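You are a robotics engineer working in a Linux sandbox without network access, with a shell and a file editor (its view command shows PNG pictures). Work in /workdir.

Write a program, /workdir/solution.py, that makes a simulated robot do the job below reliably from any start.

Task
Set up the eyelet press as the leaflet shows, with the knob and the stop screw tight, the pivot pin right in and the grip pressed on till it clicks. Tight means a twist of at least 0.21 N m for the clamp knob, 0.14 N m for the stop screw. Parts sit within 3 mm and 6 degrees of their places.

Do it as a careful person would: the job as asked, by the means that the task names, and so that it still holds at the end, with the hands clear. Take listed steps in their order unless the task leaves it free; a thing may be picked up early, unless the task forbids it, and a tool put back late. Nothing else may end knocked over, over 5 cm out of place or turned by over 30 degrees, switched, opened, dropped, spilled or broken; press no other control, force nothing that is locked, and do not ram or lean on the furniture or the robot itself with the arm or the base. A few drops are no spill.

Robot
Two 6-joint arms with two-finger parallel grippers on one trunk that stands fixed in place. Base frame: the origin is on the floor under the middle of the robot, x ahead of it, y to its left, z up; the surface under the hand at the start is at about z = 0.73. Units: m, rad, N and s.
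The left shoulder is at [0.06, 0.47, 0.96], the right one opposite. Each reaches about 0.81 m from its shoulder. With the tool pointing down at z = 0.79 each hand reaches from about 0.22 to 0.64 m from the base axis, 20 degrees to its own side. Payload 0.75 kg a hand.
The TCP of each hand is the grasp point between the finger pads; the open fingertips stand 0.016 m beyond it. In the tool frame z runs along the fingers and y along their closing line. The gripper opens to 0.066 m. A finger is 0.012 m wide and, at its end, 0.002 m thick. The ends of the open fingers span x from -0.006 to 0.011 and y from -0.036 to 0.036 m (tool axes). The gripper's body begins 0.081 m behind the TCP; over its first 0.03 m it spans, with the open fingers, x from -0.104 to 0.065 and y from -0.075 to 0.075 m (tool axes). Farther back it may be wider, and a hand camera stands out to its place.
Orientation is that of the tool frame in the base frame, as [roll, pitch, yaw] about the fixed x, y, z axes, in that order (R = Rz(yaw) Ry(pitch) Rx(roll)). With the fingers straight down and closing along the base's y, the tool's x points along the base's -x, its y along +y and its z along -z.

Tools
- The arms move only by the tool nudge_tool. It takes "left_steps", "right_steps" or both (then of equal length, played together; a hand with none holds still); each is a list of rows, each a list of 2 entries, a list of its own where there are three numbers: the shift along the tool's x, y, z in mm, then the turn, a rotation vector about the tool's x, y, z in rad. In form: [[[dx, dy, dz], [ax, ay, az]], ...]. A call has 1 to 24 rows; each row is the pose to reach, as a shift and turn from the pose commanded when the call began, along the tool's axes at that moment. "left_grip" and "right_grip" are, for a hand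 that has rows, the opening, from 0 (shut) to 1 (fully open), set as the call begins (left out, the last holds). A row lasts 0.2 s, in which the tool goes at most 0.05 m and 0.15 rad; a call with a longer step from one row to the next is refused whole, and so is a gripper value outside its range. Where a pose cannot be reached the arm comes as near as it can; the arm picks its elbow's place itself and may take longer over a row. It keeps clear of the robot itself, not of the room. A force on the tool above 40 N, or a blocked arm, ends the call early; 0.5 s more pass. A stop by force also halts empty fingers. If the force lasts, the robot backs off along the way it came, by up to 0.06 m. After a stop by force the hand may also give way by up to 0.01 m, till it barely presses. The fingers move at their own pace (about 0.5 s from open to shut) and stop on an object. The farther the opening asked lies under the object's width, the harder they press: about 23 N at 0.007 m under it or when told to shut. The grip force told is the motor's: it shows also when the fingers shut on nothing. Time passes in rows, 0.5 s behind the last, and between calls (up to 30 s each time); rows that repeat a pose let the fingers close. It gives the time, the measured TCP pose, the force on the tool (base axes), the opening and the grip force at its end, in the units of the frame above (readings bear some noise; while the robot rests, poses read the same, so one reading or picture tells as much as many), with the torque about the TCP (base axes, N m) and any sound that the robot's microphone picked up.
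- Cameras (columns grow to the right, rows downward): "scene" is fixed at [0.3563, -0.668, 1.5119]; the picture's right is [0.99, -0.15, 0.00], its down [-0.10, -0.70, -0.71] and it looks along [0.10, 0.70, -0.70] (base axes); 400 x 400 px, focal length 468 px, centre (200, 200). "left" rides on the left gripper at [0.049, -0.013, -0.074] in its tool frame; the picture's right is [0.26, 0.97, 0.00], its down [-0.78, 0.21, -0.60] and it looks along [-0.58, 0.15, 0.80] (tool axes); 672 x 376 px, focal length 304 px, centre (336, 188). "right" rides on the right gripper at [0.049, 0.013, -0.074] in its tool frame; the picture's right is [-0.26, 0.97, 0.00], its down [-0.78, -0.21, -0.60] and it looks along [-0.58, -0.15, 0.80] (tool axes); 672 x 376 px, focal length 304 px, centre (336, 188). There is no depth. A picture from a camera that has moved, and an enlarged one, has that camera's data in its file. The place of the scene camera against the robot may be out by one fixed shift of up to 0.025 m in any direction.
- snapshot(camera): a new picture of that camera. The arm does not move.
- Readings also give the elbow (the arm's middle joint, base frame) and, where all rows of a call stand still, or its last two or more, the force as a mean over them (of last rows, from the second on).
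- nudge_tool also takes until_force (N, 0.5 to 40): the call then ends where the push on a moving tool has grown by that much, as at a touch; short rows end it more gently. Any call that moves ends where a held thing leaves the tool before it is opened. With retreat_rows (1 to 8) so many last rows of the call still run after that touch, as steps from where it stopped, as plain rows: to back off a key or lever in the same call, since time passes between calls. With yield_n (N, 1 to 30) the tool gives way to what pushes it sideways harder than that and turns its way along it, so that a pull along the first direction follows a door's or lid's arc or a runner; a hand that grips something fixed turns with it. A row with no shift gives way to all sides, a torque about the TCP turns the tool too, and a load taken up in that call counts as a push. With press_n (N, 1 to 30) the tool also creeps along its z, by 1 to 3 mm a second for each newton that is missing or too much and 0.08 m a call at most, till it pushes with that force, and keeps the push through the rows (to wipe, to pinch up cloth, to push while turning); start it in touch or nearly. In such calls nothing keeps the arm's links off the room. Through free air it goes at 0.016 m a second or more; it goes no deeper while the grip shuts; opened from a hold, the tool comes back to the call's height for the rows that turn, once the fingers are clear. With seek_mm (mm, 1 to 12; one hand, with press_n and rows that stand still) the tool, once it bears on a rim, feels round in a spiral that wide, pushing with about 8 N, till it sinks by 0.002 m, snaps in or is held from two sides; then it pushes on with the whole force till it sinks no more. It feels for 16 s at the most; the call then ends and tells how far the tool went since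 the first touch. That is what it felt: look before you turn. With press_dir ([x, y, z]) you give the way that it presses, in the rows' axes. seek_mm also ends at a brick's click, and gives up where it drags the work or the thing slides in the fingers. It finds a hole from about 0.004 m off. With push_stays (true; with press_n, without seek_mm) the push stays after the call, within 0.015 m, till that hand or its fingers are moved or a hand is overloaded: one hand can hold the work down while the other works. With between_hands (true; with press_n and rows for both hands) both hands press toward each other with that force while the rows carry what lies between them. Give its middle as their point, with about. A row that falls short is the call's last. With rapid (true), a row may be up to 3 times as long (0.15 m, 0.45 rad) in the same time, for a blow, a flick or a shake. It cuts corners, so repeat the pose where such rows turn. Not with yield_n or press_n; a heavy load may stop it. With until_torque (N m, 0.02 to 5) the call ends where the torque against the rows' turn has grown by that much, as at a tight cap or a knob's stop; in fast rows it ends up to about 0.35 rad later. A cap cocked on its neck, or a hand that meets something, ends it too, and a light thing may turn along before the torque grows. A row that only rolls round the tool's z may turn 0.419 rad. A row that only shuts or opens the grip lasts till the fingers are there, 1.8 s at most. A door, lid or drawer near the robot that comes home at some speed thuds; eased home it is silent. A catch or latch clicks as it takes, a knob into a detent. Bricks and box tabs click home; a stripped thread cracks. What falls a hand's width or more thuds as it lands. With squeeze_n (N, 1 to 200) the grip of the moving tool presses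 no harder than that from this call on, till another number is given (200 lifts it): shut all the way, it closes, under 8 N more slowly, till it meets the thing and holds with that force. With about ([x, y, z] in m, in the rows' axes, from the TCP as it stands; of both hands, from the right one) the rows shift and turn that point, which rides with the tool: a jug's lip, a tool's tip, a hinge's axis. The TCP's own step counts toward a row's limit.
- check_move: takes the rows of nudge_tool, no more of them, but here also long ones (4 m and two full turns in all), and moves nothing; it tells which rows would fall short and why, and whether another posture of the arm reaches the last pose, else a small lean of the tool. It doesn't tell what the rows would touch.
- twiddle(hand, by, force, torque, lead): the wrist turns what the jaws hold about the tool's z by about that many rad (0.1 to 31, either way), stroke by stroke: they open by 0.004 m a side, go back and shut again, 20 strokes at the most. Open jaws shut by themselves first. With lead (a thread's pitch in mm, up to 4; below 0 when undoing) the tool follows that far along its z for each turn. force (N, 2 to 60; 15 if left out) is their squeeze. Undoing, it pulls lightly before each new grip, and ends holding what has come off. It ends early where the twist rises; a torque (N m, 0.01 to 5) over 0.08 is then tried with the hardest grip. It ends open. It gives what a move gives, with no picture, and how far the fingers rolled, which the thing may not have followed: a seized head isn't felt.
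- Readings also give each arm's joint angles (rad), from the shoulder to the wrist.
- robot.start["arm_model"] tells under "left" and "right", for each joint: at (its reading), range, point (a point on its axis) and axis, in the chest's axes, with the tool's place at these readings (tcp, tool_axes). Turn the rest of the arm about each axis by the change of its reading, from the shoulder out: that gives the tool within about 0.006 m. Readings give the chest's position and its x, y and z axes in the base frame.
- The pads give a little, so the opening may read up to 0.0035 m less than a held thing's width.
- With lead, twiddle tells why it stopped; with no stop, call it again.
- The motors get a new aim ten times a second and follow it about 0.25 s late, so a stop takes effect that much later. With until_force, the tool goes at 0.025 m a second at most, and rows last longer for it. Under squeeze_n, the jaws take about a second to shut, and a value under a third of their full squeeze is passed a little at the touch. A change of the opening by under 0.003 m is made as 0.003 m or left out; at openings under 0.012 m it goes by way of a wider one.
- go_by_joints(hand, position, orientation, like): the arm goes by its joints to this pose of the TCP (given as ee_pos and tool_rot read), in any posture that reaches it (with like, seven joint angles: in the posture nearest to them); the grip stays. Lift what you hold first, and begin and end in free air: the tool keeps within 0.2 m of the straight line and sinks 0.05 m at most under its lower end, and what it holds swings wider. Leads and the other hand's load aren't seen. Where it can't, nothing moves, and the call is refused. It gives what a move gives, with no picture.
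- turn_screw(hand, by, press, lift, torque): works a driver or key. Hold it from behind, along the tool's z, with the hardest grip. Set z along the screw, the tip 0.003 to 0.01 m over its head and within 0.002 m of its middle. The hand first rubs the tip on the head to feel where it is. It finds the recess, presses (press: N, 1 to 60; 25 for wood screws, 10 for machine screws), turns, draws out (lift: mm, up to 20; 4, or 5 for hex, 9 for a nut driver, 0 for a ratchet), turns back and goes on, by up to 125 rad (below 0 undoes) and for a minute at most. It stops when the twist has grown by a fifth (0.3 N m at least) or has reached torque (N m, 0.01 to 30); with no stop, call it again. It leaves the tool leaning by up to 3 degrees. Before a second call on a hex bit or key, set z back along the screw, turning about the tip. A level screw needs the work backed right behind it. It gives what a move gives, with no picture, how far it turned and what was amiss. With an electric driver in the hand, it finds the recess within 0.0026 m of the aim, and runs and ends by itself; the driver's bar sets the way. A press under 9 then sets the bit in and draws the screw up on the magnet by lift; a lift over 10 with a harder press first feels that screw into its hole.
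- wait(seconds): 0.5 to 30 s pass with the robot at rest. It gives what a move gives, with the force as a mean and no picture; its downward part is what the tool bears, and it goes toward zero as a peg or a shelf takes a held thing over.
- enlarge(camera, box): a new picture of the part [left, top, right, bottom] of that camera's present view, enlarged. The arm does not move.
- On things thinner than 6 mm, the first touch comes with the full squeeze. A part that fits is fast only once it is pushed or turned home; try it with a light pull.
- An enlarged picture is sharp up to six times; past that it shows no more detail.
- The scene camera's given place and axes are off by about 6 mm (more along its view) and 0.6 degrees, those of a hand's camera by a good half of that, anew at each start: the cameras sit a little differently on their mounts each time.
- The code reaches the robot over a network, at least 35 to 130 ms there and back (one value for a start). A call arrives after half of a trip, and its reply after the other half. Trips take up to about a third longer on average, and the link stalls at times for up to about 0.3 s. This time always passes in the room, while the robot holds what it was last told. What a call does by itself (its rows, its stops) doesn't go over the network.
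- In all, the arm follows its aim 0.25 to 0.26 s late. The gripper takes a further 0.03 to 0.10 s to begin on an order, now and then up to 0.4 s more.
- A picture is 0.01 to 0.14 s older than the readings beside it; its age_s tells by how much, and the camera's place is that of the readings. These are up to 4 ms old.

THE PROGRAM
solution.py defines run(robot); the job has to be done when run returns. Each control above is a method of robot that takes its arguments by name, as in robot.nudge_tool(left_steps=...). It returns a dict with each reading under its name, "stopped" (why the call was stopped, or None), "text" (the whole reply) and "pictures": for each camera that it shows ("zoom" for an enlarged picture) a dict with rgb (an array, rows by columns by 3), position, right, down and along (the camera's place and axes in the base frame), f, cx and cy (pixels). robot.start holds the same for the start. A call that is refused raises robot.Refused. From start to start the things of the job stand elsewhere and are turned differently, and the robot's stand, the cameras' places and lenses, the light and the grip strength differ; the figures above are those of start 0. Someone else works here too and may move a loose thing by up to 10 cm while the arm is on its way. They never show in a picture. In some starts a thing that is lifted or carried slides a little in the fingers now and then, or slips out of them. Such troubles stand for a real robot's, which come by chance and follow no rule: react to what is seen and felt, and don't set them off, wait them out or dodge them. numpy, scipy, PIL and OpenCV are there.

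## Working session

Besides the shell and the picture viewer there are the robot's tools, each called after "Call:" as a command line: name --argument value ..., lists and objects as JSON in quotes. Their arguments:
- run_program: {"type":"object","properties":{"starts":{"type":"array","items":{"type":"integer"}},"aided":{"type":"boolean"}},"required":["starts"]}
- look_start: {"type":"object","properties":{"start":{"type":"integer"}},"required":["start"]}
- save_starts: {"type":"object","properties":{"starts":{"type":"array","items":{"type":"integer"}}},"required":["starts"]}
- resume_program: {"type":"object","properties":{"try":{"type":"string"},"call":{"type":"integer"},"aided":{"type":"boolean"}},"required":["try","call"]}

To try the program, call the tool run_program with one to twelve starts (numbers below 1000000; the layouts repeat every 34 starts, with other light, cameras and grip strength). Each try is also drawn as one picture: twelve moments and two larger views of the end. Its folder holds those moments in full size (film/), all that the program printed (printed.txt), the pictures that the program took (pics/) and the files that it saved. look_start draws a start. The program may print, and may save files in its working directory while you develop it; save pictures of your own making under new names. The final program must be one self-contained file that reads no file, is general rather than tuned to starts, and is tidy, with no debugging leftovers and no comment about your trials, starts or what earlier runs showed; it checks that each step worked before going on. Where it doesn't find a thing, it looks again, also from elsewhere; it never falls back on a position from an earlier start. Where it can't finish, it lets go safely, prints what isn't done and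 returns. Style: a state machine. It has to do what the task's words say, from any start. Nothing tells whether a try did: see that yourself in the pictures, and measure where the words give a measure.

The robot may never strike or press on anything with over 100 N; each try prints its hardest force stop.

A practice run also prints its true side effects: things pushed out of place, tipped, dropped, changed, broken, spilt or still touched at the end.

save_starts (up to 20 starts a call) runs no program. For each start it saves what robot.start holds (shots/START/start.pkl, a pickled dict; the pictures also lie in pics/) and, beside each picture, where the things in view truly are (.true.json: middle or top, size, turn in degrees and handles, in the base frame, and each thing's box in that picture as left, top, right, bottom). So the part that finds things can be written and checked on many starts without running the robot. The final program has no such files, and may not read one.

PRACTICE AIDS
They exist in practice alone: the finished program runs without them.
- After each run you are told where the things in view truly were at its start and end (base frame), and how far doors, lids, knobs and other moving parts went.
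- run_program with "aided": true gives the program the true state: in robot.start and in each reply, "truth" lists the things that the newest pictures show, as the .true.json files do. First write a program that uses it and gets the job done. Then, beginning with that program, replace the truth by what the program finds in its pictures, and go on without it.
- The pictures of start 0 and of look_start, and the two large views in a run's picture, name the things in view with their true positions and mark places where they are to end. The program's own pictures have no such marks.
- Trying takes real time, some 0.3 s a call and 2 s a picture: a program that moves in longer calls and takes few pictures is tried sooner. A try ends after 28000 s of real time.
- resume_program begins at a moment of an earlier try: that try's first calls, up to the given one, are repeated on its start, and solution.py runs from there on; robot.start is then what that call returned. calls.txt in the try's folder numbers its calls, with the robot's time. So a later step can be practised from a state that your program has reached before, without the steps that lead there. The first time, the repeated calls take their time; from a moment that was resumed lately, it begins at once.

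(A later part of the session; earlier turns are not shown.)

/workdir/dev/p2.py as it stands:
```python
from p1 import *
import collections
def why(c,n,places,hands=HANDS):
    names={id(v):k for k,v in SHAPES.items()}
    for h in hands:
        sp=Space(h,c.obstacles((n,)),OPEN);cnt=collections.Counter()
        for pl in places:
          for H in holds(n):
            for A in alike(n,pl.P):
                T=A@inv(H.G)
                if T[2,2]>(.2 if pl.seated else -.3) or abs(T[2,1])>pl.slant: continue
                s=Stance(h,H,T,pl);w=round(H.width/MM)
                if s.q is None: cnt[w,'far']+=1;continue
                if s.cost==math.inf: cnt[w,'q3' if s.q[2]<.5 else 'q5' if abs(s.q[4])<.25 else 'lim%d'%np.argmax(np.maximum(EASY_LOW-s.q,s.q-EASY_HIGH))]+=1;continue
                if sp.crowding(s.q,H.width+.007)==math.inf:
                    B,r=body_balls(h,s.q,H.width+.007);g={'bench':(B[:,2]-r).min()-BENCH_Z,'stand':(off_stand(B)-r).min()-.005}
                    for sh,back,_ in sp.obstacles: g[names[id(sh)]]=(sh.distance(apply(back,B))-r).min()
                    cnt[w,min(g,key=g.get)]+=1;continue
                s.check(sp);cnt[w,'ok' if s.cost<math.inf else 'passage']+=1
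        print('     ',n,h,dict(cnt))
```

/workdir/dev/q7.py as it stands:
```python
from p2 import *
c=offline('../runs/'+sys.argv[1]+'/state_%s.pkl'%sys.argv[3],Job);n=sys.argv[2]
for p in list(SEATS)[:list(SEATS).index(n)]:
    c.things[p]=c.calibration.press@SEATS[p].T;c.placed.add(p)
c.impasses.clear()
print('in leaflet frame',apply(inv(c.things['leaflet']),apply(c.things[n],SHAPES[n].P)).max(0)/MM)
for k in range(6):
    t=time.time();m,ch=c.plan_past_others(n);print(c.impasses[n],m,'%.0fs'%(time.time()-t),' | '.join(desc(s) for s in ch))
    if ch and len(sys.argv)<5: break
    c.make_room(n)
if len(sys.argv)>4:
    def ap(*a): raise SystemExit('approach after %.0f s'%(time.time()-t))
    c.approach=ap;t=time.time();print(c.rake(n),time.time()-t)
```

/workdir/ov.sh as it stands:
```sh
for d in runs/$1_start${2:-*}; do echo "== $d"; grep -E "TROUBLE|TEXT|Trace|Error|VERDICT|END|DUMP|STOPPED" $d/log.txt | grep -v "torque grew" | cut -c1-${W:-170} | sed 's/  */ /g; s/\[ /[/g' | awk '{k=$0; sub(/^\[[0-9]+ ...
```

Call:
run_program --starts '[318,319,320,321,322,323,324,325,326,327,328,329]' --aided true

```text
start 318: the program ran to its end; ended at 2308 s after 861 calls; force stops 0; side effects: none; picture: runs/082_start318/film.png
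truly, at the start (base frame, m): die shoe middle [0.366, 0.25, 0.735], turned 102.0 degrees; eyelet die middle [0.637, 0.032, 0.742], turned -174.0 degrees; return spring middle [0.55, 0.238, 0.743], turned -116.0 degrees; press ram middle [0.441, 0.131, 0.797], turned -42.0 degrees; press lever middle [0.644, -0.336, 0.762], turned 134.0 degrees; pivot pin middle [0.583, -0.267, 0.755], turned -101.0 degrees; clamp knob middle [0.615, 0.076, 0.744], turned -67.0 degrees; stop screw middle [0.437, 0.073, 0.753], turned -68.0 degrees; lever grip middle [0.566, -0.371, 0.759], turned -102.0 degrees; lower tape shell middle [0.282, 0.685, 0.74], turned -99.0 degrees; tape spool middle [0.315, 0.772, 0.737], turned -64.0 degrees; sewing tape leaflet middle [0.611, 0.644, 0.863], turned -79.0 degrees; spring drum middle [0.417, 0.461, 0.746], turned -79.0 degrees; tooling rack middle [0.421, 0.066, 0.752], turned -42.0 degrees; lever rest middle [0.604, -0.333, 0.742], turned -101.0 degrees; small parts board middle [0.395, 0.428, 0.741], turned -79.0 degrees
truly, at the end (base frame, m): die shoe middle [0.498, -0.132, 0.749], turned -79.0 degrees; eyelet die middle [0.531, -0.126, 0.756], turned -84.0 degrees; return spring middle [0.531, -0.126, 0.863], turned -109.0 degrees; press ram middle [0.53, -0.126, 0.831], turned -25.0 degrees; press lever middle [0.538, -0.165, 0.894], turned 103.0 degrees; pivot pin middle [0.512, -0.085, 0.894], turned -79.0 degrees; clamp knob middle [0.472, -0.138, 0.755], turned 103.0 degrees; stop screw middle [0.538, -0.163, 0.858], turned -66.0 degrees; lever grip middle [0.556, -0.251, 0.892], turned 14.0 degrees; lower tape shell middle [0.282, 0.685, 0.74], turned -99.0 degrees; spring drum middle [0.417, 0.461, 0.746], turned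 -79.0 degrees; small parts board middle [0.395, 0.428, 0.741], turned -79.0 degrees; tape spool middle [0.315, 0.772, 0.737], turned -64.0 degrees; brake ring middle [0.428, 0.409, 0.751], turned -79.0 degrees; sewing tape leaflet middle [0.611, 0.644, 0.863], turned -79.0 degrees
Trouble while fitting the shoe: the shoe has slipped out
The press is set up.

start 319: the program ran to its end; ended at 2026 s after 754 calls; force stops 0; side effects: none; picture: runs/082_start319/film.png
truly, at the start (base frame, m): die shoe middle [0.375, 0.177, 0.735], turned 56.0 degrees; eyelet die middle [0.334, 0.284, 0.742], turned -132.0 degrees; return spring middle [0.296, 0.148, 0.743], turned -63.0 degrees; press ram middle [0.486, 0.452, 0.797], turned -93.0 degrees; press lever middle [0.474, -0.103, 0.762], turned 150.0 degrees; pivot pin middle [0.396, -0.054, 0.755], turned -85.0 degrees; clamp knob middle [0.476, 0.268, 0.744], turned 6.0 degrees; stop screw middle [0.442, 0.31, 0.741], turned 103.0 degrees; lever grip middle [0.408, -0.158, 0.759], turned -85.0 degrees; lever rest middle [0.435, -0.111, 0.742], turned -85.0 degrees
truly, at the end (base frame, m): die shoe middle [0.459, 0.111, 0.749], turned -85.0 degrees; eyelet die middle [0.492, 0.114, 0.756], turned 167.0 degrees; press ram middle [0.492, 0.115, 0.831], turned -178.0 degrees; press lever middle [0.496, 0.075, 0.894], turned 90.0 degrees; pivot pin middle [0.478, 0.157, 0.894], turned -84.0 degrees; clamp knob middle [0.432, 0.108, 0.755], turned -157.0 degrees; stop screw middle [0.496, 0.076, 0.858], turned -150.0 degrees; lever grip middle [0.506, -0.013, 0.893], turned 8.0 degrees; tooling rack middle [0.423, 0.428, 0.752], turned -93.0 degrees; board cover middle [0.507,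 -0.467, 0.743], turned 6.0 degrees
The press is set up.

start 320: the program ran to its end; ended at 2117 s after 756 calls; force stops 0; side effects: none; picture: runs/082_start320/film.png
truly, at the start (base frame, m): die shoe middle [0.557, 0.176, 0.735], turned -2.0 degrees; eyelet die middle [0.269, 0.252, 0.754], turned 91.0 degrees; return spring middle [0.512, 0.153, 0.743], turned -41.0 degrees; press ram middle [0.403, 0.318, 0.797], turned -60.0 degrees; press lever middle [0.368, -0.252, 0.762], turned 130.0 degrees; pivot pin middle [0.311, -0.18, 0.755], turned -105.0 degrees; clamp knob middle [0.452, 0.097, 0.744], turned 5.0 degrees; stop screw middle [0.393, 0.134, 0.741], turned 58.0 degrees; lever grip middle [0.288, -0.282, 0.759], turned -105.0 degrees; tooling rack middle [0.363, 0.263, 0.752], turned -60.0 degrees; lever rest middle [0.328, -0.246, 0.742], turned -105.0 degrees; rewind button middle [0.35, 0.496, 0.747], turned -86.0 degrees
truly, at the end (base frame, m): die shoe middle [0.407, -0.046, 0.749], turned -87.0 degrees; eyelet die middle [0.44, -0.045, 0.756], turned -143.0 degrees; return spring middle [0.439, -0.044, 0.863], turned 1.0 degrees; press ram middle [0.44, -0.044, 0.831], turned 9.0 degrees; press lever middle [0.442, -0.083, 0.894], turned 89.0 degrees; pivot pin middle [0.427, -0.001, 0.894], turned -86.0 degrees; clamp knob middle [0.38, -0.048, 0.755], turned 152.0 degrees; stop screw middle [0.442, -0.082, 0.858], turned 166.0 degrees; lever grip middle [0.448, -0.172, 0.892], turned 7.0 degrees; small parts board middle [0.378, 0.523, 0.741], turned -86.0 degrees; board cover middle [0.432, -0.626, 0.743], turned 4.0 degrees
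Trouble while fitting the shoe: there is no way to handle the shoe
The press is set up.

start 321: the program ran to its end; ended at 2492 s after 968 calls; force stops 0; side effects: none; picture: runs/082_start321/film.png
truly, at the start (base frame, m): die shoe middle [0.499, 0.147, 0.735], turned -52.0 degrees; eyelet die middle [0.391, 0.29, 0.742], turned 137.0 degrees; return spring middle [0.363, 0.343, 0.743], turned 173.0 degrees; press ram middle [0.396, 0.483, 0.797], turned -88.0 degrees; press lever middle [0.371, -0.061, 0.762], turned 170.0 degrees; pivot pin middle [0.281, -0.042, 0.755], turned -65.0 degrees; clamp knob middle [0.437, 0.433, 0.744], turned 37.0 degrees; stop screw middle [0.308, 0.28, 0.741], turned -25.0 degrees; lever grip middle [0.329, -0.136, 0.759], turned -65.0 degrees; lever rest middle [0.337, -0.082, 0.742], turned -65.0 degrees; tooling rack middle [0.335, 0.452, 0.752], turned -88.0 degrees
truly, at the end (base frame, m): die shoe middle [0.352, 0.154, 0.749], turned -77.0 degrees; eyelet die middle [0.384, 0.161, 0.756], turned -66.0 degrees; return spring middle [0.385, 0.161, 0.863], turned 127.0 degrees; press ram middle [0.385, 0.161, 0.831], turned -171.0 degrees; press lever middle [0.393, 0.123, 0.894], turned 112.0 degrees; pivot pin middle [0.365, 0.202, 0.894], turned -78.0 degrees; clamp knob middle [0.326, 0.148, 0.755], turned -147.0 degrees; stop screw middle [0.393, 0.124, 0.858], turned -159.0 degrees; lever grip middle [0.413, 0.037, 0.893], turned 15.0 degrees; brake ring middle [0.267, 0.693, 0.751], turned -77.0 degrees; small parts board middle [0.234, 0.712, 0.741], turned -77.0 degrees; tooling rack middle [0.335, 0.452, 0.752], turned -88.0 degrees; board cover middle [0.469, -0.414,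 0.743], turned 13.0 degrees
Trouble while fitting the grip: the grip has not clicked
The press is set up.

start 322: the program ran to its end; ended at 2147 s after 805 calls; force stops 0; side effects: none; picture: runs/082_start322/film.png
truly, at the start (base frame, m): die shoe middle [0.262, 0.138, 0.735], turned -110.0 degrees; eyelet die middle [0.489, 0.12, 0.742], turned 151.0 degrees; return spring middle [0.279, 0.376, 0.74], turned 98.0 degrees; press ram middle [0.449, 0.462, 0.797], turned -81.0 degrees; press lever middle [0.509, -0.101, 0.762], turned 160.0 degrees; pivot pin middle [0.424, -0.067, 0.755], turned -75.0 degrees; clamp knob middle [0.484, 0.314, 0.744], turned 178.0 degrees; stop screw middle [0.366, 0.412, 0.753], turned -170.0 degrees; lever grip middle [0.454, -0.167, 0.759], turned -75.0 degrees; tooling rack middle [0.393, 0.424, 0.752], turned -81.0 degrees; lever rest middle [0.472, -0.116, 0.742], turned -75.0 degrees; eyelet press leaflet middle [0.705, 0.18, 0.863], turned -88.0 degrees; brake ring middle [0.349, 0.649, 0.751], turned -84.0 degrees
truly, at the end (base frame, m): die shoe middle [0.372, 0.103, 0.749], turned 96.0 degrees; eyelet die middle [0.404, 0.106, 0.756], turned -57.0 degrees; return spring middle [0.404, 0.106, 0.863], turned 159.0 degrees; press ram middle [0.404, 0.107, 0.831], turned -159.0 degrees; press lever middle [0.408, 0.067, 0.894], turned 100.0 degrees; pivot pin middle [0.39, 0.149, 0.894], turned -83.0 degrees; clamp knob middle [0.345, 0.1, 0.755], turned 179.0 degrees; stop screw middle [0.408, 0.069, 0.858], turned -149.0 degrees; lever grip middle [0.416, -0.021, 0.893], turned 8.0 degrees; board cover middle [0.421, -0.475, 0.743], turned 6.0 degrees; tooling rack middle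 [0.393, 0.424, 0.752], turned -81.0 degrees
Trouble while fitting the shoe: the left arm was stopped: the held thing left the tool
The press is set up.

start 323: the program ran to its end; ended at 1901 s after 667 calls; force stops 0; side effects: none; picture: runs/082_start323/film.png
truly, at the start (base frame, m): die shoe middle [0.242, 0.116, 0.735], turned 52.0 degrees; eyelet die middle [0.419, 0.479, 0.742], turned -79.0 degrees; return spring middle [0.24, 0.051, 0.743], turned -115.0 degrees; press ram middle [0.33, 0.451, 0.797], turned -72.0 degrees; press lever middle [0.452, -0.078, 0.762], turned 134.0 degrees; pivot pin middle [0.39, -0.009, 0.755], turned -101.0 degrees; clamp knob middle [0.426, 0.317, 0.744], turned 51.0 degrees; stop screw middle [0.291, 0.256, 0.741], turned 36.0 degrees; lever grip middle [0.374, -0.113, 0.759], turned -101.0 degrees; lever rest middle [0.411, -0.075, 0.742], turned -101.0 degrees; tooling rack middle [0.279, 0.405, 0.752], turned -72.0 degrees; eyelet press leaflet middle [0.663, 0.163, 0.863], turned -87.0 degrees
truly, at the end (base frame, m): die shoe middle [0.348, 0.108, 0.749], turned -79.0 degrees; eyelet die middle [0.38, 0.114, 0.756], turned -141.0 degrees; return spring middle [0.38, 0.114, 0.863], turned 176.0 degrees; press ram middle [0.38, 0.115, 0.831], turned -148.0 degrees; press lever middle [0.388, 0.076, 0.894], turned 97.0 degrees; pivot pin middle [0.362, 0.156, 0.894], turned -79.0 degrees; clamp knob middle [0.321, 0.102, 0.755], turned -147.0 degrees; stop screw middle [0.388, 0.077, 0.858], turned -150.0 degrees; lever grip middle [0.405, -0.011, 0.892], turned 14.0 degrees; brake ring middle [0.273, 0.649, 0.751], turned -78.0 degrees; small parts board middle [0.241,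 0.668, 0.741], turned -78.0 degrees; tooling rack middle [0.279, 0.405, 0.752], turned -72.0 degrees; board cover middle [0.453, -0.463, 0.743], turned 12.0 degrees
Trouble while fitting the lever: the lever lies otherwise than was thought
The press is set up.

start 324: the program ran to its end; ended at 1959 s after 713 calls; force stops 1, the hardest at 40 N; side effects: none; picture: runs/082_start324/film.png
truly, at the start (base frame, m): die shoe middle [0.298, 0.113, 0.735], turned -150.0 degrees; eyelet die middle [0.566, 0.295, 0.742], turned -76.0 degrees; return spring middle [0.307, 0.372, 0.743], turned 60.0 degrees; press ram middle [0.499, 0.352, 0.797], turned -92.0 degrees; press lever middle [0.391, -0.096, 0.762], turned 170.0 degrees; pivot pin middle [0.301, -0.076, 0.755], turned -66.0 degrees; clamp knob middle [0.457, 0.247, 0.744], turned -54.0 degrees; stop screw middle [0.4, 0.21, 0.741], turned 77.0 degrees; lever grip middle [0.347, -0.17, 0.759], turned -66.0 degrees; lever rest middle [0.356, -0.117, 0.742], turned -66.0 degrees; tooling rack middle [0.436, 0.327, 0.752], turned -92.0 degrees
truly, at the end (base frame, m): die shoe middle [0.412, 0.033, 0.749], turned -91.0 degrees; eyelet die middle [0.445, 0.033, 0.756], turned -108.0 degrees; return spring middle [0.445, 0.032, 0.863], turned 115.0 degrees; press ram middle [0.445, 0.033, 0.831], turned -168.0 degrees; press lever middle [0.445, -0.007, 0.894], turned 82.0 degrees; pivot pin middle [0.436, 0.077, 0.894], turned -91.0 degrees; clamp knob middle [0.385, 0.034, 0.755], turned 119.0 degrees; stop screw middle [0.444, -0.005, 0.858], turned -158.0 degrees; lever grip middle [0.444, -0.095, 0.893], turned 3.0 degrees; rewind button middle [0.399, 0.579, 0.747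], turned -91.0 degrees; board cover middle [0.39, -0.546, 0.743], turned -1.0 degrees; brake ring middle [0.457, 0.578, 0.751], turned -91.0 degrees; small parts board middle [0.429, 0.603, 0.741], turned -91.0 degrees; spring drum middle [0.458, 0.631, 0.746], turned -91.0 degrees
The press is set up.

start 325: the program ran to its end; ended at 3413 s after 1392 calls; force stops 0; side effects: none; picture: runs/082_start325/film.png
truly, at the start (base frame, m): die shoe middle [0.505, -0.129, 0.735], turned -143.0 degrees; eyelet die middle [0.523, -0.198, 0.742], turned 89.0 degrees; return spring middle [0.236, 0.123, 0.743], turned 154.0 degrees; press ram middle [0.454, 0.077, 0.797], turned -119.0 degrees; press lever middle [0.492, -0.345, 0.762], turned -177.0 degrees; pivot pin middle [0.4, -0.346, 0.755], turned -52.0 degrees; clamp knob middle [0.456, -0.025, 0.744], turned -171.0 degrees; stop screw middle [0.408, -0.012, 0.741], turned 87.0 degrees; lever grip middle [0.467, -0.427, 0.759], turned -52.0 degrees; tooling rack middle [0.386, 0.083, 0.752], turned -119.0 degrees; rewind button middle [0.293, 0.355, 0.747], turned -83.0 degrees
truly, at the end (base frame, m): die shoe middle [0.377, -0.184, 0.749], turned -83.0 degrees; eyelet die middle [0.41, -0.18, 0.756], turned -112.0 degrees; return spring middle [0.41, -0.18, 0.863], turned 109.0 degrees; press ram middle [0.41, -0.181, 0.831], turned -39.0 degrees; press lever middle [0.414, -0.219, 0.894], turned 95.0 degrees; pivot pin middle [0.395, -0.138, 0.894], turned -84.0 degrees; clamp knob middle [0.35, -0.187, 0.755], turned 115.0 degrees; stop screw middle [0.414, -0.218, 0.858], turned -134.0 degrees; lever grip middle [0.424, -0.307, 0.893], turned 9.0 degrees; lower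 tape shell middle [0.228, 0.648, 0.74], turned -103.0 degrees; tape spool middle [0.268, 0.732, 0.737], turned -68.0 degrees; sewing tape leaflet middle [0.553, 0.581, 0.863], turned -83.0 degrees; board cover middle [0.431, -0.762, 0.743], turned 7.0 degrees; lever rest middle [0.463, -0.373, 0.742], turned -52.0 degrees
Trouble while fitting the shoe: the shoe is not where it was
Trouble while fitting the shoe: there is no way to handle the shoe
Trouble while fitting the shoe: the right arm was stopped: the held thing left the tool
Trouble while fitting the die: the die was not found
Trouble while fitting the die: the die is not in its seat
Trouble while fitting the die: the die was not found
Trouble while fitting the die: the die is not in its seat
Trouble while fitting the die: the die was not found
Trouble while fitting the die: the die is not in its seat
The press is set up.

start 326: the program ran to its end; ended at 2232 s after 837 calls; force stops 0; side effects: none; picture: runs/082_start326/film.png
truly, at the start (base frame, m): die shoe middle [0.306, 0.36, 0.735], turned 156.0 degrees; eyelet die middle [0.526, 0.155, 0.742], turned 34.0 degrees; return spring middle [0.335, 0.127, 0.743], turned 71.0 degrees; press ram middle [0.519, 0.389, 0.797], turned -89.0 degrees; press lever middle [0.438, -0.142, 0.762], turned 145.0 degrees; pivot pin middle [0.364, -0.086, 0.755], turned -90.0 degrees; clamp knob middle [0.58, 0.192, 0.744], turned -167.0 degrees; stop screw middle [0.442, 0.232, 0.741], turned -171.0 degrees; lever grip middle [0.367, -0.191, 0.759], turned -90.0 degrees; lever rest middle [0.397, -0.146, 0.742], turned -90.0 degrees; eyelet press leaflet middle [0.719, 0.021, 0.863], turned -105.0 degrees; tooling rack middle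 [0.457, 0.359, 0.752], turned -89.0 degrees
truly, at the end (base frame, m): die shoe middle [0.399, 0.072, 0.749], turned -98.0 degrees; eyelet die middle [0.432, 0.067, 0.756], turned 153.0 degrees; return spring middle [0.432, 0.067, 0.863], turned 177.0 degrees; press ram middle [0.432, 0.067, 0.831], turned -162.0 degrees; press lever middle [0.426, 0.028, 0.894], turned 76.0 degrees; pivot pin middle [0.428, 0.112, 0.894], turned -98.0 degrees; clamp knob middle [0.372, 0.075, 0.755], turned -163.0 degrees; stop screw middle [0.427, 0.029, 0.858], turned -165.0 degrees; lever grip middle [0.414, -0.06, 0.892], turned 141.0 degrees; board cover middle [0.31, -0.502, 0.743], turned -8.0 degrees
Trouble while fitting the lever: the lever does not go in
The press is set up.

start 327: the program ran to its end; ended at 1058 s after 234 calls; force stops 0; side effects: none; picture: runs/082_start327/film.png
truly, at the start (base frame, m): die shoe middle [0.364, 0.291, 0.735], turned -172.0 degrees; eyelet die middle [0.644, 0.073, 0.742], turned 134.0 degrees; return spring middle [0.449, -0.032, 0.757], turned 59.0 degrees; press ram middle [0.599, 0.202, 0.797], turned -91.0 degrees; press lever middle [0.516, -0.239, 0.762], turned 164.0 degrees; pivot pin middle [0.429, -0.211, 0.755], turned -71.0 degrees; clamp knob middle [0.562, 0.341, 0.744], turned 69.0 degrees; stop screw middle [0.572, 0.092, 0.738], turned -120.0 degrees; lever grip middle [0.466, -0.309, 0.759], turned -71.0 degrees; lever rest middle [0.48, -0.256, 0.742], turned -71.0 degrees; tooling rack middle [0.536, 0.175, 0.752], turned -91.0 degrees
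truly, at the end (base frame, m): die shoe middle [0.496, -0.027, 0.749], turned -84.0 degrees; eyelet die middle [0.622, 0.024, 0.742], turned 174.0 degrees; return spring middle [0.381, -0.118, 0.743], turned 97.0 degrees; press ram middle [0.599, 0.202, 0.797], turned -91.0 degrees; press lever middle [0.516, -0.239, 0.762], turned 164.0 degrees; pivot pin middle [0.429, -0.211, 0.755], turned -71.0 degrees; clamp knob middle [0.562, 0.341, 0.744], turned 69.0 degrees; lever grip middle [0.466, -0.309, 0.759], turned -71.0 degrees; small parts board middle [0.449, 0.541, 0.741], turned -84.0 degrees; brake ring middle [0.479, 0.519, 0.751], turned -84.0 degrees; lower tape shell middle [0.361, 0.807, 0.74], turned -104.0 degrees; board cover middle [0.54, -0.606, 0.743], turned 6.0 degrees
Trouble while fitting the die: the die is not where it was
Trouble while fitting the die: there is no way to handle the die
Not fitted, or not confirmed: die, knob, screw, spring, ram, lever, pin, grip

start 328: the program ran to its end; ended at 2257 s after 782 calls; force stops 0; side effects: none; picture: runs/082_start328/film.png
truly, at the start (base frame, m): die shoe middle [0.227, 0.089, 0.735], turned -101.0 degrees; eyelet die middle [0.228, 0.09, 0.752], turned 94.0 degrees; return spring middle [0.276, 0.256, 0.755], turned -16.0 degrees; press ram middle [0.38, 0.23, 0.797], turned -91.0 degrees; press lever middle [0.326, -0.269, 0.762], turned 124.0 degrees; pivot pin middle [0.277, -0.191, 0.755], turned -111.0 degrees; clamp knob middle [0.473, 0.208, 0.744], turned 37.0 degrees; stop screw middle [0.325, 0.107, 0.741], turned 143.0 degrees; lever grip middle [0.243, -0.29, 0.759], turned -111.0 degrees; tooling rack middle [0.317, 0.204, 0.752], turned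 -91.0 degrees; eyelet press leaflet middle [0.529, -0.103, 0.863], turned -89.0 degrees; lever rest middle [0.287, -0.259, 0.742], turned -111.0 degrees; brake ring middle [0.37, 0.471, 0.751], turned -90.0 degrees; rewind button middle [0.312, 0.471, 0.747], turned -90.0 degrees
truly, at the end (base frame, m): die shoe middle [0.333, -0.074, 0.749], turned -90.0 degrees; eyelet die middle [0.365, -0.074, 0.756], turned 45.0 degrees; return spring middle [0.366, -0.074, 0.863], turned -85.0 degrees; press ram middle [0.366, -0.074, 0.831], turned -78.0 degrees; press lever middle [0.366, -0.114, 0.894], turned 95.0 degrees; pivot pin middle [0.356, -0.03, 0.894], turned -92.0 degrees; clamp knob middle [0.306, -0.074, 0.755], turned 110.0 degrees; stop screw middle [0.365, -0.112, 0.858], turned 163.0 degrees; lever grip middle [0.366, -0.202, 0.893], turned 1.0 degrees; board cover middle [0.319, -0.654, 0.743], turned 0.0 degrees
The press is set up.

start 329: the program ran to its end; ended at 2258 s after 823 calls; force stops 1, the hardest at 40 N; side effects: none; picture: runs/082_start329/film.png
truly, at the start (base frame, m): die shoe middle [0.523, 0.155, 0.735], turned 173.0 degrees; eyelet die middle [0.444, 0.232, 0.756], turned 30.0 degrees; return spring middle [0.275, 0.124, 0.743], turned 5.0 degrees; press ram middle [0.375, 0.523, 0.797], turned -56.0 degrees; press lever middle [0.37, -0.057, 0.762], turned 154.0 degrees; clamp knob middle [0.368, 0.352, 0.744], turned 15.0 degrees; stop screw middle [0.326, 0.462, 0.754], turned -86.0 degrees; lever grip middle [0.309, -0.116, 0.759], turned -81.0 degrees; lever rest middle [0.331, -0.067, 0.742], turned -81.0 degrees; tooling rack middle [0.339, 0.465, 0.752], turned -56.0 degrees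; eyelet press leaflet middle [0.678, 0.285, 0.863], turned -85.0 degrees
truly, at the end (base frame, m): die shoe middle [0.396, 0.157, 0.749], turned -76.0 degrees; eyelet die middle [0.428, 0.164, 0.756], turned -138.0 degrees; return spring middle [0.429, 0.165, 0.863], turned -21.0 degrees; press ram middle [0.428, 0.165, 0.831], turned -146.0 degrees; press lever middle [0.438, 0.127, 0.894], turned 104.0 degrees; pivot pin middle [0.408, 0.205, 0.894], turned -75.0 degrees; clamp knob middle [0.37, 0.15, 0.755], turned -58.0 degrees; stop screw middle [0.438, 0.128, 0.858], turned -132.0 degrees; lever grip middle [0.461, 0.041, 0.893], turned 16.0 degrees; small parts board middle [0.26, 0.71, 0.741], turned -75.0 degrees; tooling rack middle [0.339, 0.465, 0.752], turned -56.0 degrees
Trouble while fitting the shoe: the shoe lies otherwise than was thought
Trouble while fitting the knob: the knob is not where it was
The press is set up.
```

```bash
cd /workdir; wc -l src/*.py; cd dev; timeout 500 python q7.py 082_start327 die end r 2>&1 | tail -40
```

```text
   148 src/a_base.py
   120 src/b_shape.py
   233 src/c_models.py
   227 src/d_vision.py
   195 src/e_plan.py
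    88 src/f_calib.py
   193 src/g_arm.py
   243 src/h_find.py
   421 src/i_sight.py
   275 src/j_hold.py
   308 src/k_work.py
   304 src/l_fit.py
   152 src/m_secure.py
   299 src/n_job.py
  3206 total
in leaflet frame [-67.95  58.87  24.76]
0 die 15s 
1 die 14s 
2 die 15s 
3 die 15s 
4 die 14s 
5 die 14s 
False 11.385101318359375
```

```bash
cd /workdir; W=105 bash ov.sh 082 327 | tail -40
```

```text
== runs/082_start327
[84] DUMP sur real 179 robot 91
[151] TROUBLE the die is not where it was 
[165] TROUBLE there is no way to handle the die 
   (x21)
[234] VERDICT shoe [1 4 0] die [99 42 -14] knob [130 364 -11] screw [56 153 -120] spring [-155 -75 
[234] END t 1058.0 {'shoe': 0.5, 'die': 22.25}
[234] DUMP end real 1487 robot 605
```

```bash
cd /workdir; cat src/k_work.py; ls runs/082_start327 runs/082_start327/film
```

```text
# ------------------------------------------------------------------ handling

LIFT = EZ * 0.035
# The lever stays in its place only once the pin is in, so the two hands fit them together.
MATES = {"lever": "pin", "pin": "lever"}
# The least twist that counts as tight, the threads' pitch, and how far above its seat a thread catches.
TWISTS, PITCH, THREAD = {"knob": 0.21, "screw": 0.14}, 0.001, 0.0061
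# Close to the robot's stand the shoe can be held only by its front half, and so is let go this far before its seat.
STARTED = 0.015
# The tilts in which a part may be put down on the bench.
LAID = {"shoe": (0,), "die": (0, 62), "knob": (90, 180), "screw": (90, 180), "spring": (0, 90), "ram": (86,), "lever": (90,),
        "pin": (85, 180), "grip": (90,)}


class Handler(Cell):
    """Takes parts up and puts them down."""

    def __init__(self, robot):
        super().__init__(robot)
        self.placed, self.trodden, self.last_seen, self.booked = set(), np.zeros((0, 2)), {}, {}
        self.impasses, self.pickups = collections.Counter(), {}

    def holder(self, name):
        return next((hand for hand, (held, _) in self.held.items() if held == name), None)

    def frame(self, name):
        """The press's pose as it is implied by what a part goes into."""
        host, press = SEATS[name].host, self.calibration.press
        if host not in self.placed:
            return press
        return matched(host, self.things[host], press @ SEATS[host].T) @ inv(SEATS[host].T)

    def ground(self):
        """The edges of the stretch of bench on which things have been seen to stand."""
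        corners = [apply(T, np.vstack(SHAPES[n].pieces)[::3])[:, :2] for n, T in self.things.items() if n in RESTS]
        corners += [self.trodden, apply(self.calibration.press, [(-0.2, -0.12, 0), (-0.2, 0.25, 0), (0.05, 0, 0)])[:, :2]]
        hull = ConvexHull(np.vstack(corners))
        self.trodden = hull.points[hull.vertices]
        return hull.equations

    def stations(self, name, count, goal, drop):
        """Places where a part may be put down: at so many clear spots for each hand and for both, other ones after each impasse."""
        edges, shape = self.ground(), SHAPES[name]
        lost = [part for part in self.last_seen if part not in self.things and not self.holder(part)]
        taken = self.obstacles([name]) + [(SHAPES[n], laid(n, self.last_seen[n][:3, :3], middle(n, self.last_seen[n]))) for n in lost]
        if name != "shoe" and "shoe" not in self.placed:
            taken.append((SHAPES["shoe"], shifted(SEATS["shoe"].before(self.calibration.press, 0.08), -EZ * 0.014)))

        def room(P):
            inside = -(P[:, :2] @ edges[:, :2].T + edges[:, 2]).max(1)
            return np.min([s.distance(apply(inv(T), P)) for s, T in taken] + [3 * inside + 0.06], axis=0)

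        cells = np.array([(x, y, BENCH_Z + 0.005) for x in np.arange(0.25, 0.62, 0.01) for y in np.arange(-0.4, 0.45, 0.01)])
        if self.impasses[name]:
            cells = np.random.default_rng(self.impasses[name]).choice(cells, len(cells) // 5)
        tight = np.maximum(0.07 + shape.radius - room(cells), 0) ** 2 * 40 + np.interp(cells[:, 0], (0.25, 0.28, 0.33), (0.17, 0.05, 0))
        tight += 2 * np.maximum(-0.15 - apply(inv(self.calibration.press), cells)[:, 0], 0)
        reach = [np.abs(np.linalg.norm((cells - SHOULDER[hand])[:, :2], axis=1) - 0.42) for hand in HANDS]
        turns = [rot(EZ * yaw * DEG) @ rot(EY * tilt * DEG) for tilt in LAID[name] + (100,) * (name == "die" and count > 1)
                 for yaw in range(0, 360, 30 if tilt % 180 or name == "shoe" else 360)]
        places = []
        for far in (reach + [np.maximum(*reach)]) * count:
            spot = cells[(tight + far).argmin()]
            tight += 10 * (np.linalg.norm(cells - spot, axis=1) < 0.055)
            for R in turns:
                if room(apply(laid(name, R, spot), shape.P[::len(shape.P) // 60])).min() > 0.008:
                    places.append(Place(shifted(laid(name, R, spot), EZ * drop), [LIFT], goal=goal))
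                    for roll in (-1, 1) * (name == "lever" and not goal):
                        places.append(Place(laid(name, R @ rot(EZ * roll * 90 * DEG), spot), [LIFT]))
                        tipped = shifted(laid(name, R @ rot(EZ * roll * 52 * DEG), spot), EZ * 0.005)
                        places.append(Place(tipped, [LIFT], slant=0.8, settles=places[-1]))
        return places

    def spaces(self, name, *without):
        """The free space of each hand that is at liberty to handle a part; after impasses the fingers may brush what is near it."""
        rival = self.steadying and self.body(self.steadying)
        return {hand: Space(hand, self.obstacles((name,) + without), OPEN, None, rival, 0.0015 * min(self.impasses[name], 4))
                for hand in HANDS if self.held.get(hand, [name])[0] == name}

    def way_back(self, name):
        """The shift that takes a part out of its seat, or None if it is not in there."""
        seat, frame = SEATS[name], self.frame(name)
        way, d = frame[:3, :3] @ seat.way, gap(matched(name, self.things[name], frame @ seat.T), frame @ seat.T)[0]
        return way * (d @ way - seat.entry) if -0.004 < d @ way < seat.rim and norm(np.cross(d, way)) < 0.004 else None

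    def resting_place(self, name):
        """Where a part lies. It leaves its seat the way it came, and near the press it is lifted no higher than need be."""
        T = self.things[name]
        if self.way_back(name) is not None:
            return Place(T, [self.way_back(name)], slant=0.75, turn=-12 * DEG * (name in TWISTS and T[2, 2] > 0.995))
        cramped = SHAPES["press"].distance(apply(inv(self.calibration.press), [middle(name, T)]))[0] < 0.03
        lift = EZ * 0.05 if name == "ram" else EZ * (0.022 if name == "knob" else 0.013) if cramped else LIFT
        rolls = (0, -8, 8, -15, 15) if name == "lever" else (0, -5, 5) if name in TURNED and self.impasses[name] else (0,)
        return Place(T, [lift], slant=0.75, rolls=np.multiply(rolls, DEG))

    def plan(self, name, aside=False, without=(), drop=0.0):
        """Stances that bring a part to its seat, or only out of the way; more places on the bench are tried as need be."""
        frame, seat = self.frame(name), SEATS[name]
        hand = self.holder(name)
        held = hand and (hand, Hold(squared(name, self.held[hand][1]), self.arms[hand].width + 0.001, planned=False))
        spaces = self.spaces(name, *without)
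        release = STARTED if name == "shoe" and frame[0, 3] < STAND_X + 0.215 else seat.release
        out, chain = frame[:3, :3] @ seat.way * (release - seat.entry), []
        for count in (0, 1, 4):
            places = [] if held else [self.resting_place(name)]
            places += self.stations(name, count, aside, drop)
            if not aside:
                places.append(Place(seat.offered(frame, release), [out] + [out + EZ * 0.02] * (name == "shoe"), seat.hands,
                                    slant=2, seated=True, rival=self.booked.get(MATES.get(name)), turn=8 * DEG * (name == "screw")))
            if any(place.goal for place in places):
                cost, chain = cheapest_chain(name, places, spaces, held)
                if cost < (18, 36)[count > 0] - 8 * bool(held):
                    break
        if chain and name in MATES and not aside:
            last = chain[-1]
            self.booked[name] = body_balls(last.hand, last.q, last.opening)
        return chain

    def plan_past_others(self, name):
        """A part and its stances: this one, or first a loose one that lies on it, in its way in or in the hands' way."""
        seat, frame = SEATS[name], self.frame(name)
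        loose = [other for other in SEATS if other in self.things and other != name and other not in self.placed]
        swept = [(seat.before(frame, d), 0.004) for d in np.linspace(0, seat.entry, 4)]
        if name in self.things:
            swept += [(shifted(self.things[name], EZ * rise), 0.0015) for rise in (0.005, 0.015)]

        def clearance(other):
            P = apply(self.things[other], SHAPES[other].P[::9])
            return min(SHAPES[name].distance(apply(inv(T), P)).min() - margin for T, margin in swept)

        loose.sort(key=clearance)
        for other in itertools.takewhile(lambda other: clearance(other) < 0, loose):
            if chain := self.plan(other, aside=True):
                return other, chain
        own = self.plan(name)
        if not own or max(stance.cost for stance in own) > 12:
            near = [other for other in loose if clearance(other) < 0.09]
            for other in near:
                easier = self.plan(name, without=[other] if own else near)
                if easier and (not own or max(stance.cost for stance in easier) < 8) and (chain := self.plan(other, aside=True)):
                    return other, chain
        return name, own

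    def make_room(self, name):
        """Counts an impasse with a part, and gives up some of the safety margin of a zone to which the part lies close."""
        self.impasses[name] += 1
        for zone, step in (("backdrop", (0.025, 0, -0.012)), ("leaflet", EX * 0.004 * (self.impasses[name] <= 4))):
            if name in self.things and SHAPES[zone].distance(apply(inv(self.things[zone]), [middle(name, self.things[name])]))[0] < 0.05:
                self.things[zone] = self.things[zone] @ pose(None, step)

    def aimed(self, name, stance):
        """The tool's pose for a stance, by the latest sight of the part, which has to agree with the plan."""
        T = matched(name, spun(self.things[name], stance.roll), stance.T @ stance.hold.G) @ inv(stance.hold.G)
        if norm(gap(T, stance.T)[0]) > 0.006 or norm(gap(T, stance.T)[1]) > 10 * DEG:
            raise Trouble("the " + name + " lies otherwise than was thought")
        return T

    def forget(self, name):
        self.last_seen[name] = self.things.pop(name)
        self.certainty.pop(name, None)

    def refresh(self, hand, name):
        """Looks closely at a resting part. If it is gone it is forgotten, and so is a board that has gone with it."""
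        if self.sharpen(hand, name):
            return
        for board in [board for board in BOARDS if board in self.things]:
            under = [(SHAPES[board], self.things[board])]
            load = [part for part in SEATS if part in self.things and floor_under(middle(part, self.things[part]), under) > BENCH_Z]
            if name in load and not self.sharpen(hand, board):
                for thing in set(load + [board]) - {name}:
                    self.forget(thing)
        self.forget(name)
        raise Trouble("the " + name + " is not where it was")

    def view_afresh(self, hand, name):
        if name == "lever" or not self.in_sight(hand, name):
            self.visit(hand, middle(name, self.things[name]), 0.17 + SHAPES[name].radius, without=[name])
        self.refresh(hand, name)

    def approach(self, hand, T, out, opening):
        """Clears the other hand away and brings this one, so far open, to where a straight line leads in to the pose T."""
        self.park(OTHER[hand])
        self.withdraw(hand)
        self.arms[hand].opening = opening
        self.travel(hand, inverse(hand, shifted(T, out)))
        self.way_out[hand] = (T, out, opening)

    def rake(self, name):
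        """Pushes a part along the bench with shut fingertips if only so it can be gripped; tells whether it did.

        The spot that it is pushed to should serve even if it turns on the way.
        """
        P, spaces, others, options = self.things[name], self.spaces(name), self.obstacles([name]), []
        if lowest(name, P) > BENCH_Z + 0.005 or best_grasp(name, P, [LIFT], spaces)[1]:
            return False
        for length, angle in itertools.product((0.022, 0.045, 0.08), range(0, 360, 30)):
            shift = rot(EZ * angle * DEG) @ EX * length
            swept = np.vstack([apply(P, SHAPES[name].P[::20]) + shift * share for share in (0.25, 0.5, 0.75, 1)])
            end = apply(inv(self.calibration.press), middle(name, P) + shift)
            if on_workplace(end) and end[0] > -0.22 and min(s.distance(apply(inv(T), swept)).min() for s, T in others) > 0.002:
                ends = [shifted(turned(P, EZ * turn * DEG, middle(name, P)), shift) for turn in (0, -40, 40)]
                costs = [best_grasp(name, T, [LIFT], spaces)[0] for T in ends]
                if min(costs) < math.inf and (stance := best_rake(name, P, shift, spaces)):
                    note("rake option", length, angle, np.array(costs), stance.cost)
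                    options.append((-np.minimum(costs, 80).mean() / 2 - stance.cost - 40 * length, stance))
        for stance in best_of(options, 1):
            hand, arm, stroke, out = stance.hand, self.arms[stance.hand], stance.place.exits[0], -stance.T[:3, 2] * 0.035
            end = shifted(stance.T, stroke - unit(stroke) * RAKE_RUN_UP)
            note("rake", hand, stance.cost, stroke / MM, stance.T[:3, 2], stance.T[:3, 1])
            self.approach(hand, stance.T, out, 0)
            arm.settle(stance.T, FINGERTIP, (0.002, 0.002, 0.001))
            arm.line(shifted(stance.T, stroke), end, free=False, pace=0.002)
            self.way_out[hand] = (end, out, 0)
            self.things[name] = shifted(P, stroke - unit(stroke) * RAKE_RUN_UP / 2)
            self.certainty.pop(name, None)
            self.withdraw(hand)
            self.view_afresh(hand, name)
        return bool(options)

    def seize(self, name, stance):
        """Comes to a part in two stages, looking at each, and grips it; gives the tool's pose."""
        hand, arm, T = stance.hand, self.arms[stance.hand], stance.T
        self.park(OTHER[hand])
        self.withdraw(hand)
        arm.opening = OPEN
        if name == "lever":
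            self.view_afresh(hand, name)
            self.aimed(name, stance)
        self.travel(hand, inverse(hand, shifted(T, stance.back * 0.06)))
        self.way_out[hand] = (T, stance.back * 0.06, stance.opening)
        for distance in (0.024, 0):
            if self.in_sight(hand, name):
                self.refresh(hand, name)
            T = self.aimed(name, stance)
            arm.opening = stance.opening
            arm.line(shifted(T, stance.back * (distance + 0.002)))
        arm.settle(T, PINCH, (0.0015, 0.0015, 0.001))
        note("at part", (inv(T) @ arm.tool())[:3, 3] / MM)
        before = inv(arm.tool()) @ spun(self.things[name], stance.roll)
        arm.grip(0)
        note("gripped", name, arm.width / MM, arm.reply[hand + "_finger_force"])
        if abs(arm.width - stance.hold.width) > 0.005:
            raise Trouble("the fingers missed the " + name)
        if name == "lever" and abs(arm.width - stance.hold.width) > 0.0022:
            self.things[name] = spun(self.things[name], 90 * DEG)
            raise Trouble("the lever's width shows that it lies on another side")
        self.held[hand] = (name, shifted(before, EY * (middle(name, stance.hold.G) - middle(name, before))[1]))
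        self.pickups[name] = Stance(hand, stance.hold, T, Place(self.things.pop(name), stance.place.exits))
        self.pickups[name].opening, self.pickups[name].back = stance.opening, stance.back
        del self.way_out[hand]
        return T

    def take(self, name, stance):
        """Lifts a part, turning it first if it stands in a thread; if it has to be taken again, another hold will be preferred."""
        stance.hold.cost += 1.5
        T = turned(self.seize(name, stance), -EZ * stance.place.turn, stance.place.P[:3, 3])
        if stance.place.turn:
            self.arms[stance.hand].line(T, free=False)
        self.way_out[stance.hand] = (T, stance.place.exits[0], stance.opening)
        self.withdraw(stance.hand)
        self.check_held(stance.hand)

    def check_grip(self, hand):
        """Makes sure, by an arm's last readings, that neither hand has lost its part."""
        for holder, (name, _) in self.held.items():
            if self.arms[hand].reply[holder + "_grip_width"] < EMPTY:
                raise Trouble("the " + name + " has slipped out")

    def check_held(self, hand, view=None):
        """Makes sure that a part is still in the fingers, and measures how it sits there."""
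        self.check_grip(hand)
        if not self.inspect(hand, view):
            raise Trouble("the " + self.held[hand][0] + " is not made out in the fingers")

    def let_go(self, stance):
        """Opens the fingers and draws the hand away."""
        arm, (name, G) = self.arms[stance.hand], self.held.pop(stance.hand)
        self.things[name] = arm.tool() @ G
        self.certainty.pop(name, None)
        self.way_out[stance.hand] = (arm.tool(), stance.back * 0.06, stance.opening)
        self.park(OTHER[stance.hand])
        self.withdraw(stance.hand)

    def carried(self, hand, P, like):
        """The tool's pose, near like, that gives the held part the pose P."""
        name, G = self.held[hand]
        return matched(name, P, like @ G) @ inv(G)

    def put(self, stance):
        """Lays the held part on the bench, and lets go as well if it meets the bench early."""
        hand, arm, P = stance.hand, self.arms[stance.hand], stance.T @ stance.hold.G
        name = self.held[hand][0]
        self.park(OTHER[hand])
        self.travel(hand, inverse(hand, shifted(stance.T, stance.place.exits[-1])))
        self.check_grip(hand)
        self.inspect(hand)
        T = self.carried(hand, P, stance.T)
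        T = T if comfortable(inverse(hand, T), -0.07) else stance.T
        self.way_out[hand] = (T, LIFT, stance.opening)
        descent = arm.postures([shifted(T, EZ * 0.004)], arm.angles())
        with contextlib.suppress(Trouble):
            arm.follow(descent, 0.008)
            arm.line(shifted(T, -EZ * 0.0005), pace=0.003, free=False)
        self.let_go(stance)
        self.things[name] = matched(name, stance.place.settles.P, self.things[name])
        self.view_afresh(hand, name)
runs/082_start327:
calls.txt
dbg
film
film.png
log.txt
moves.pkl
pics
printed.txt
solution.py
state_end.pkl
state_sur.pkl

runs/082_start327/film:
00_0s.png
01_27s.png
02_72s.png
03_95s.png
04_138s.png
05_181s.png
06_260s.png
07_327s.png
08_503s.png
09_640s.png
10_947s.png
11_1058s.png
```

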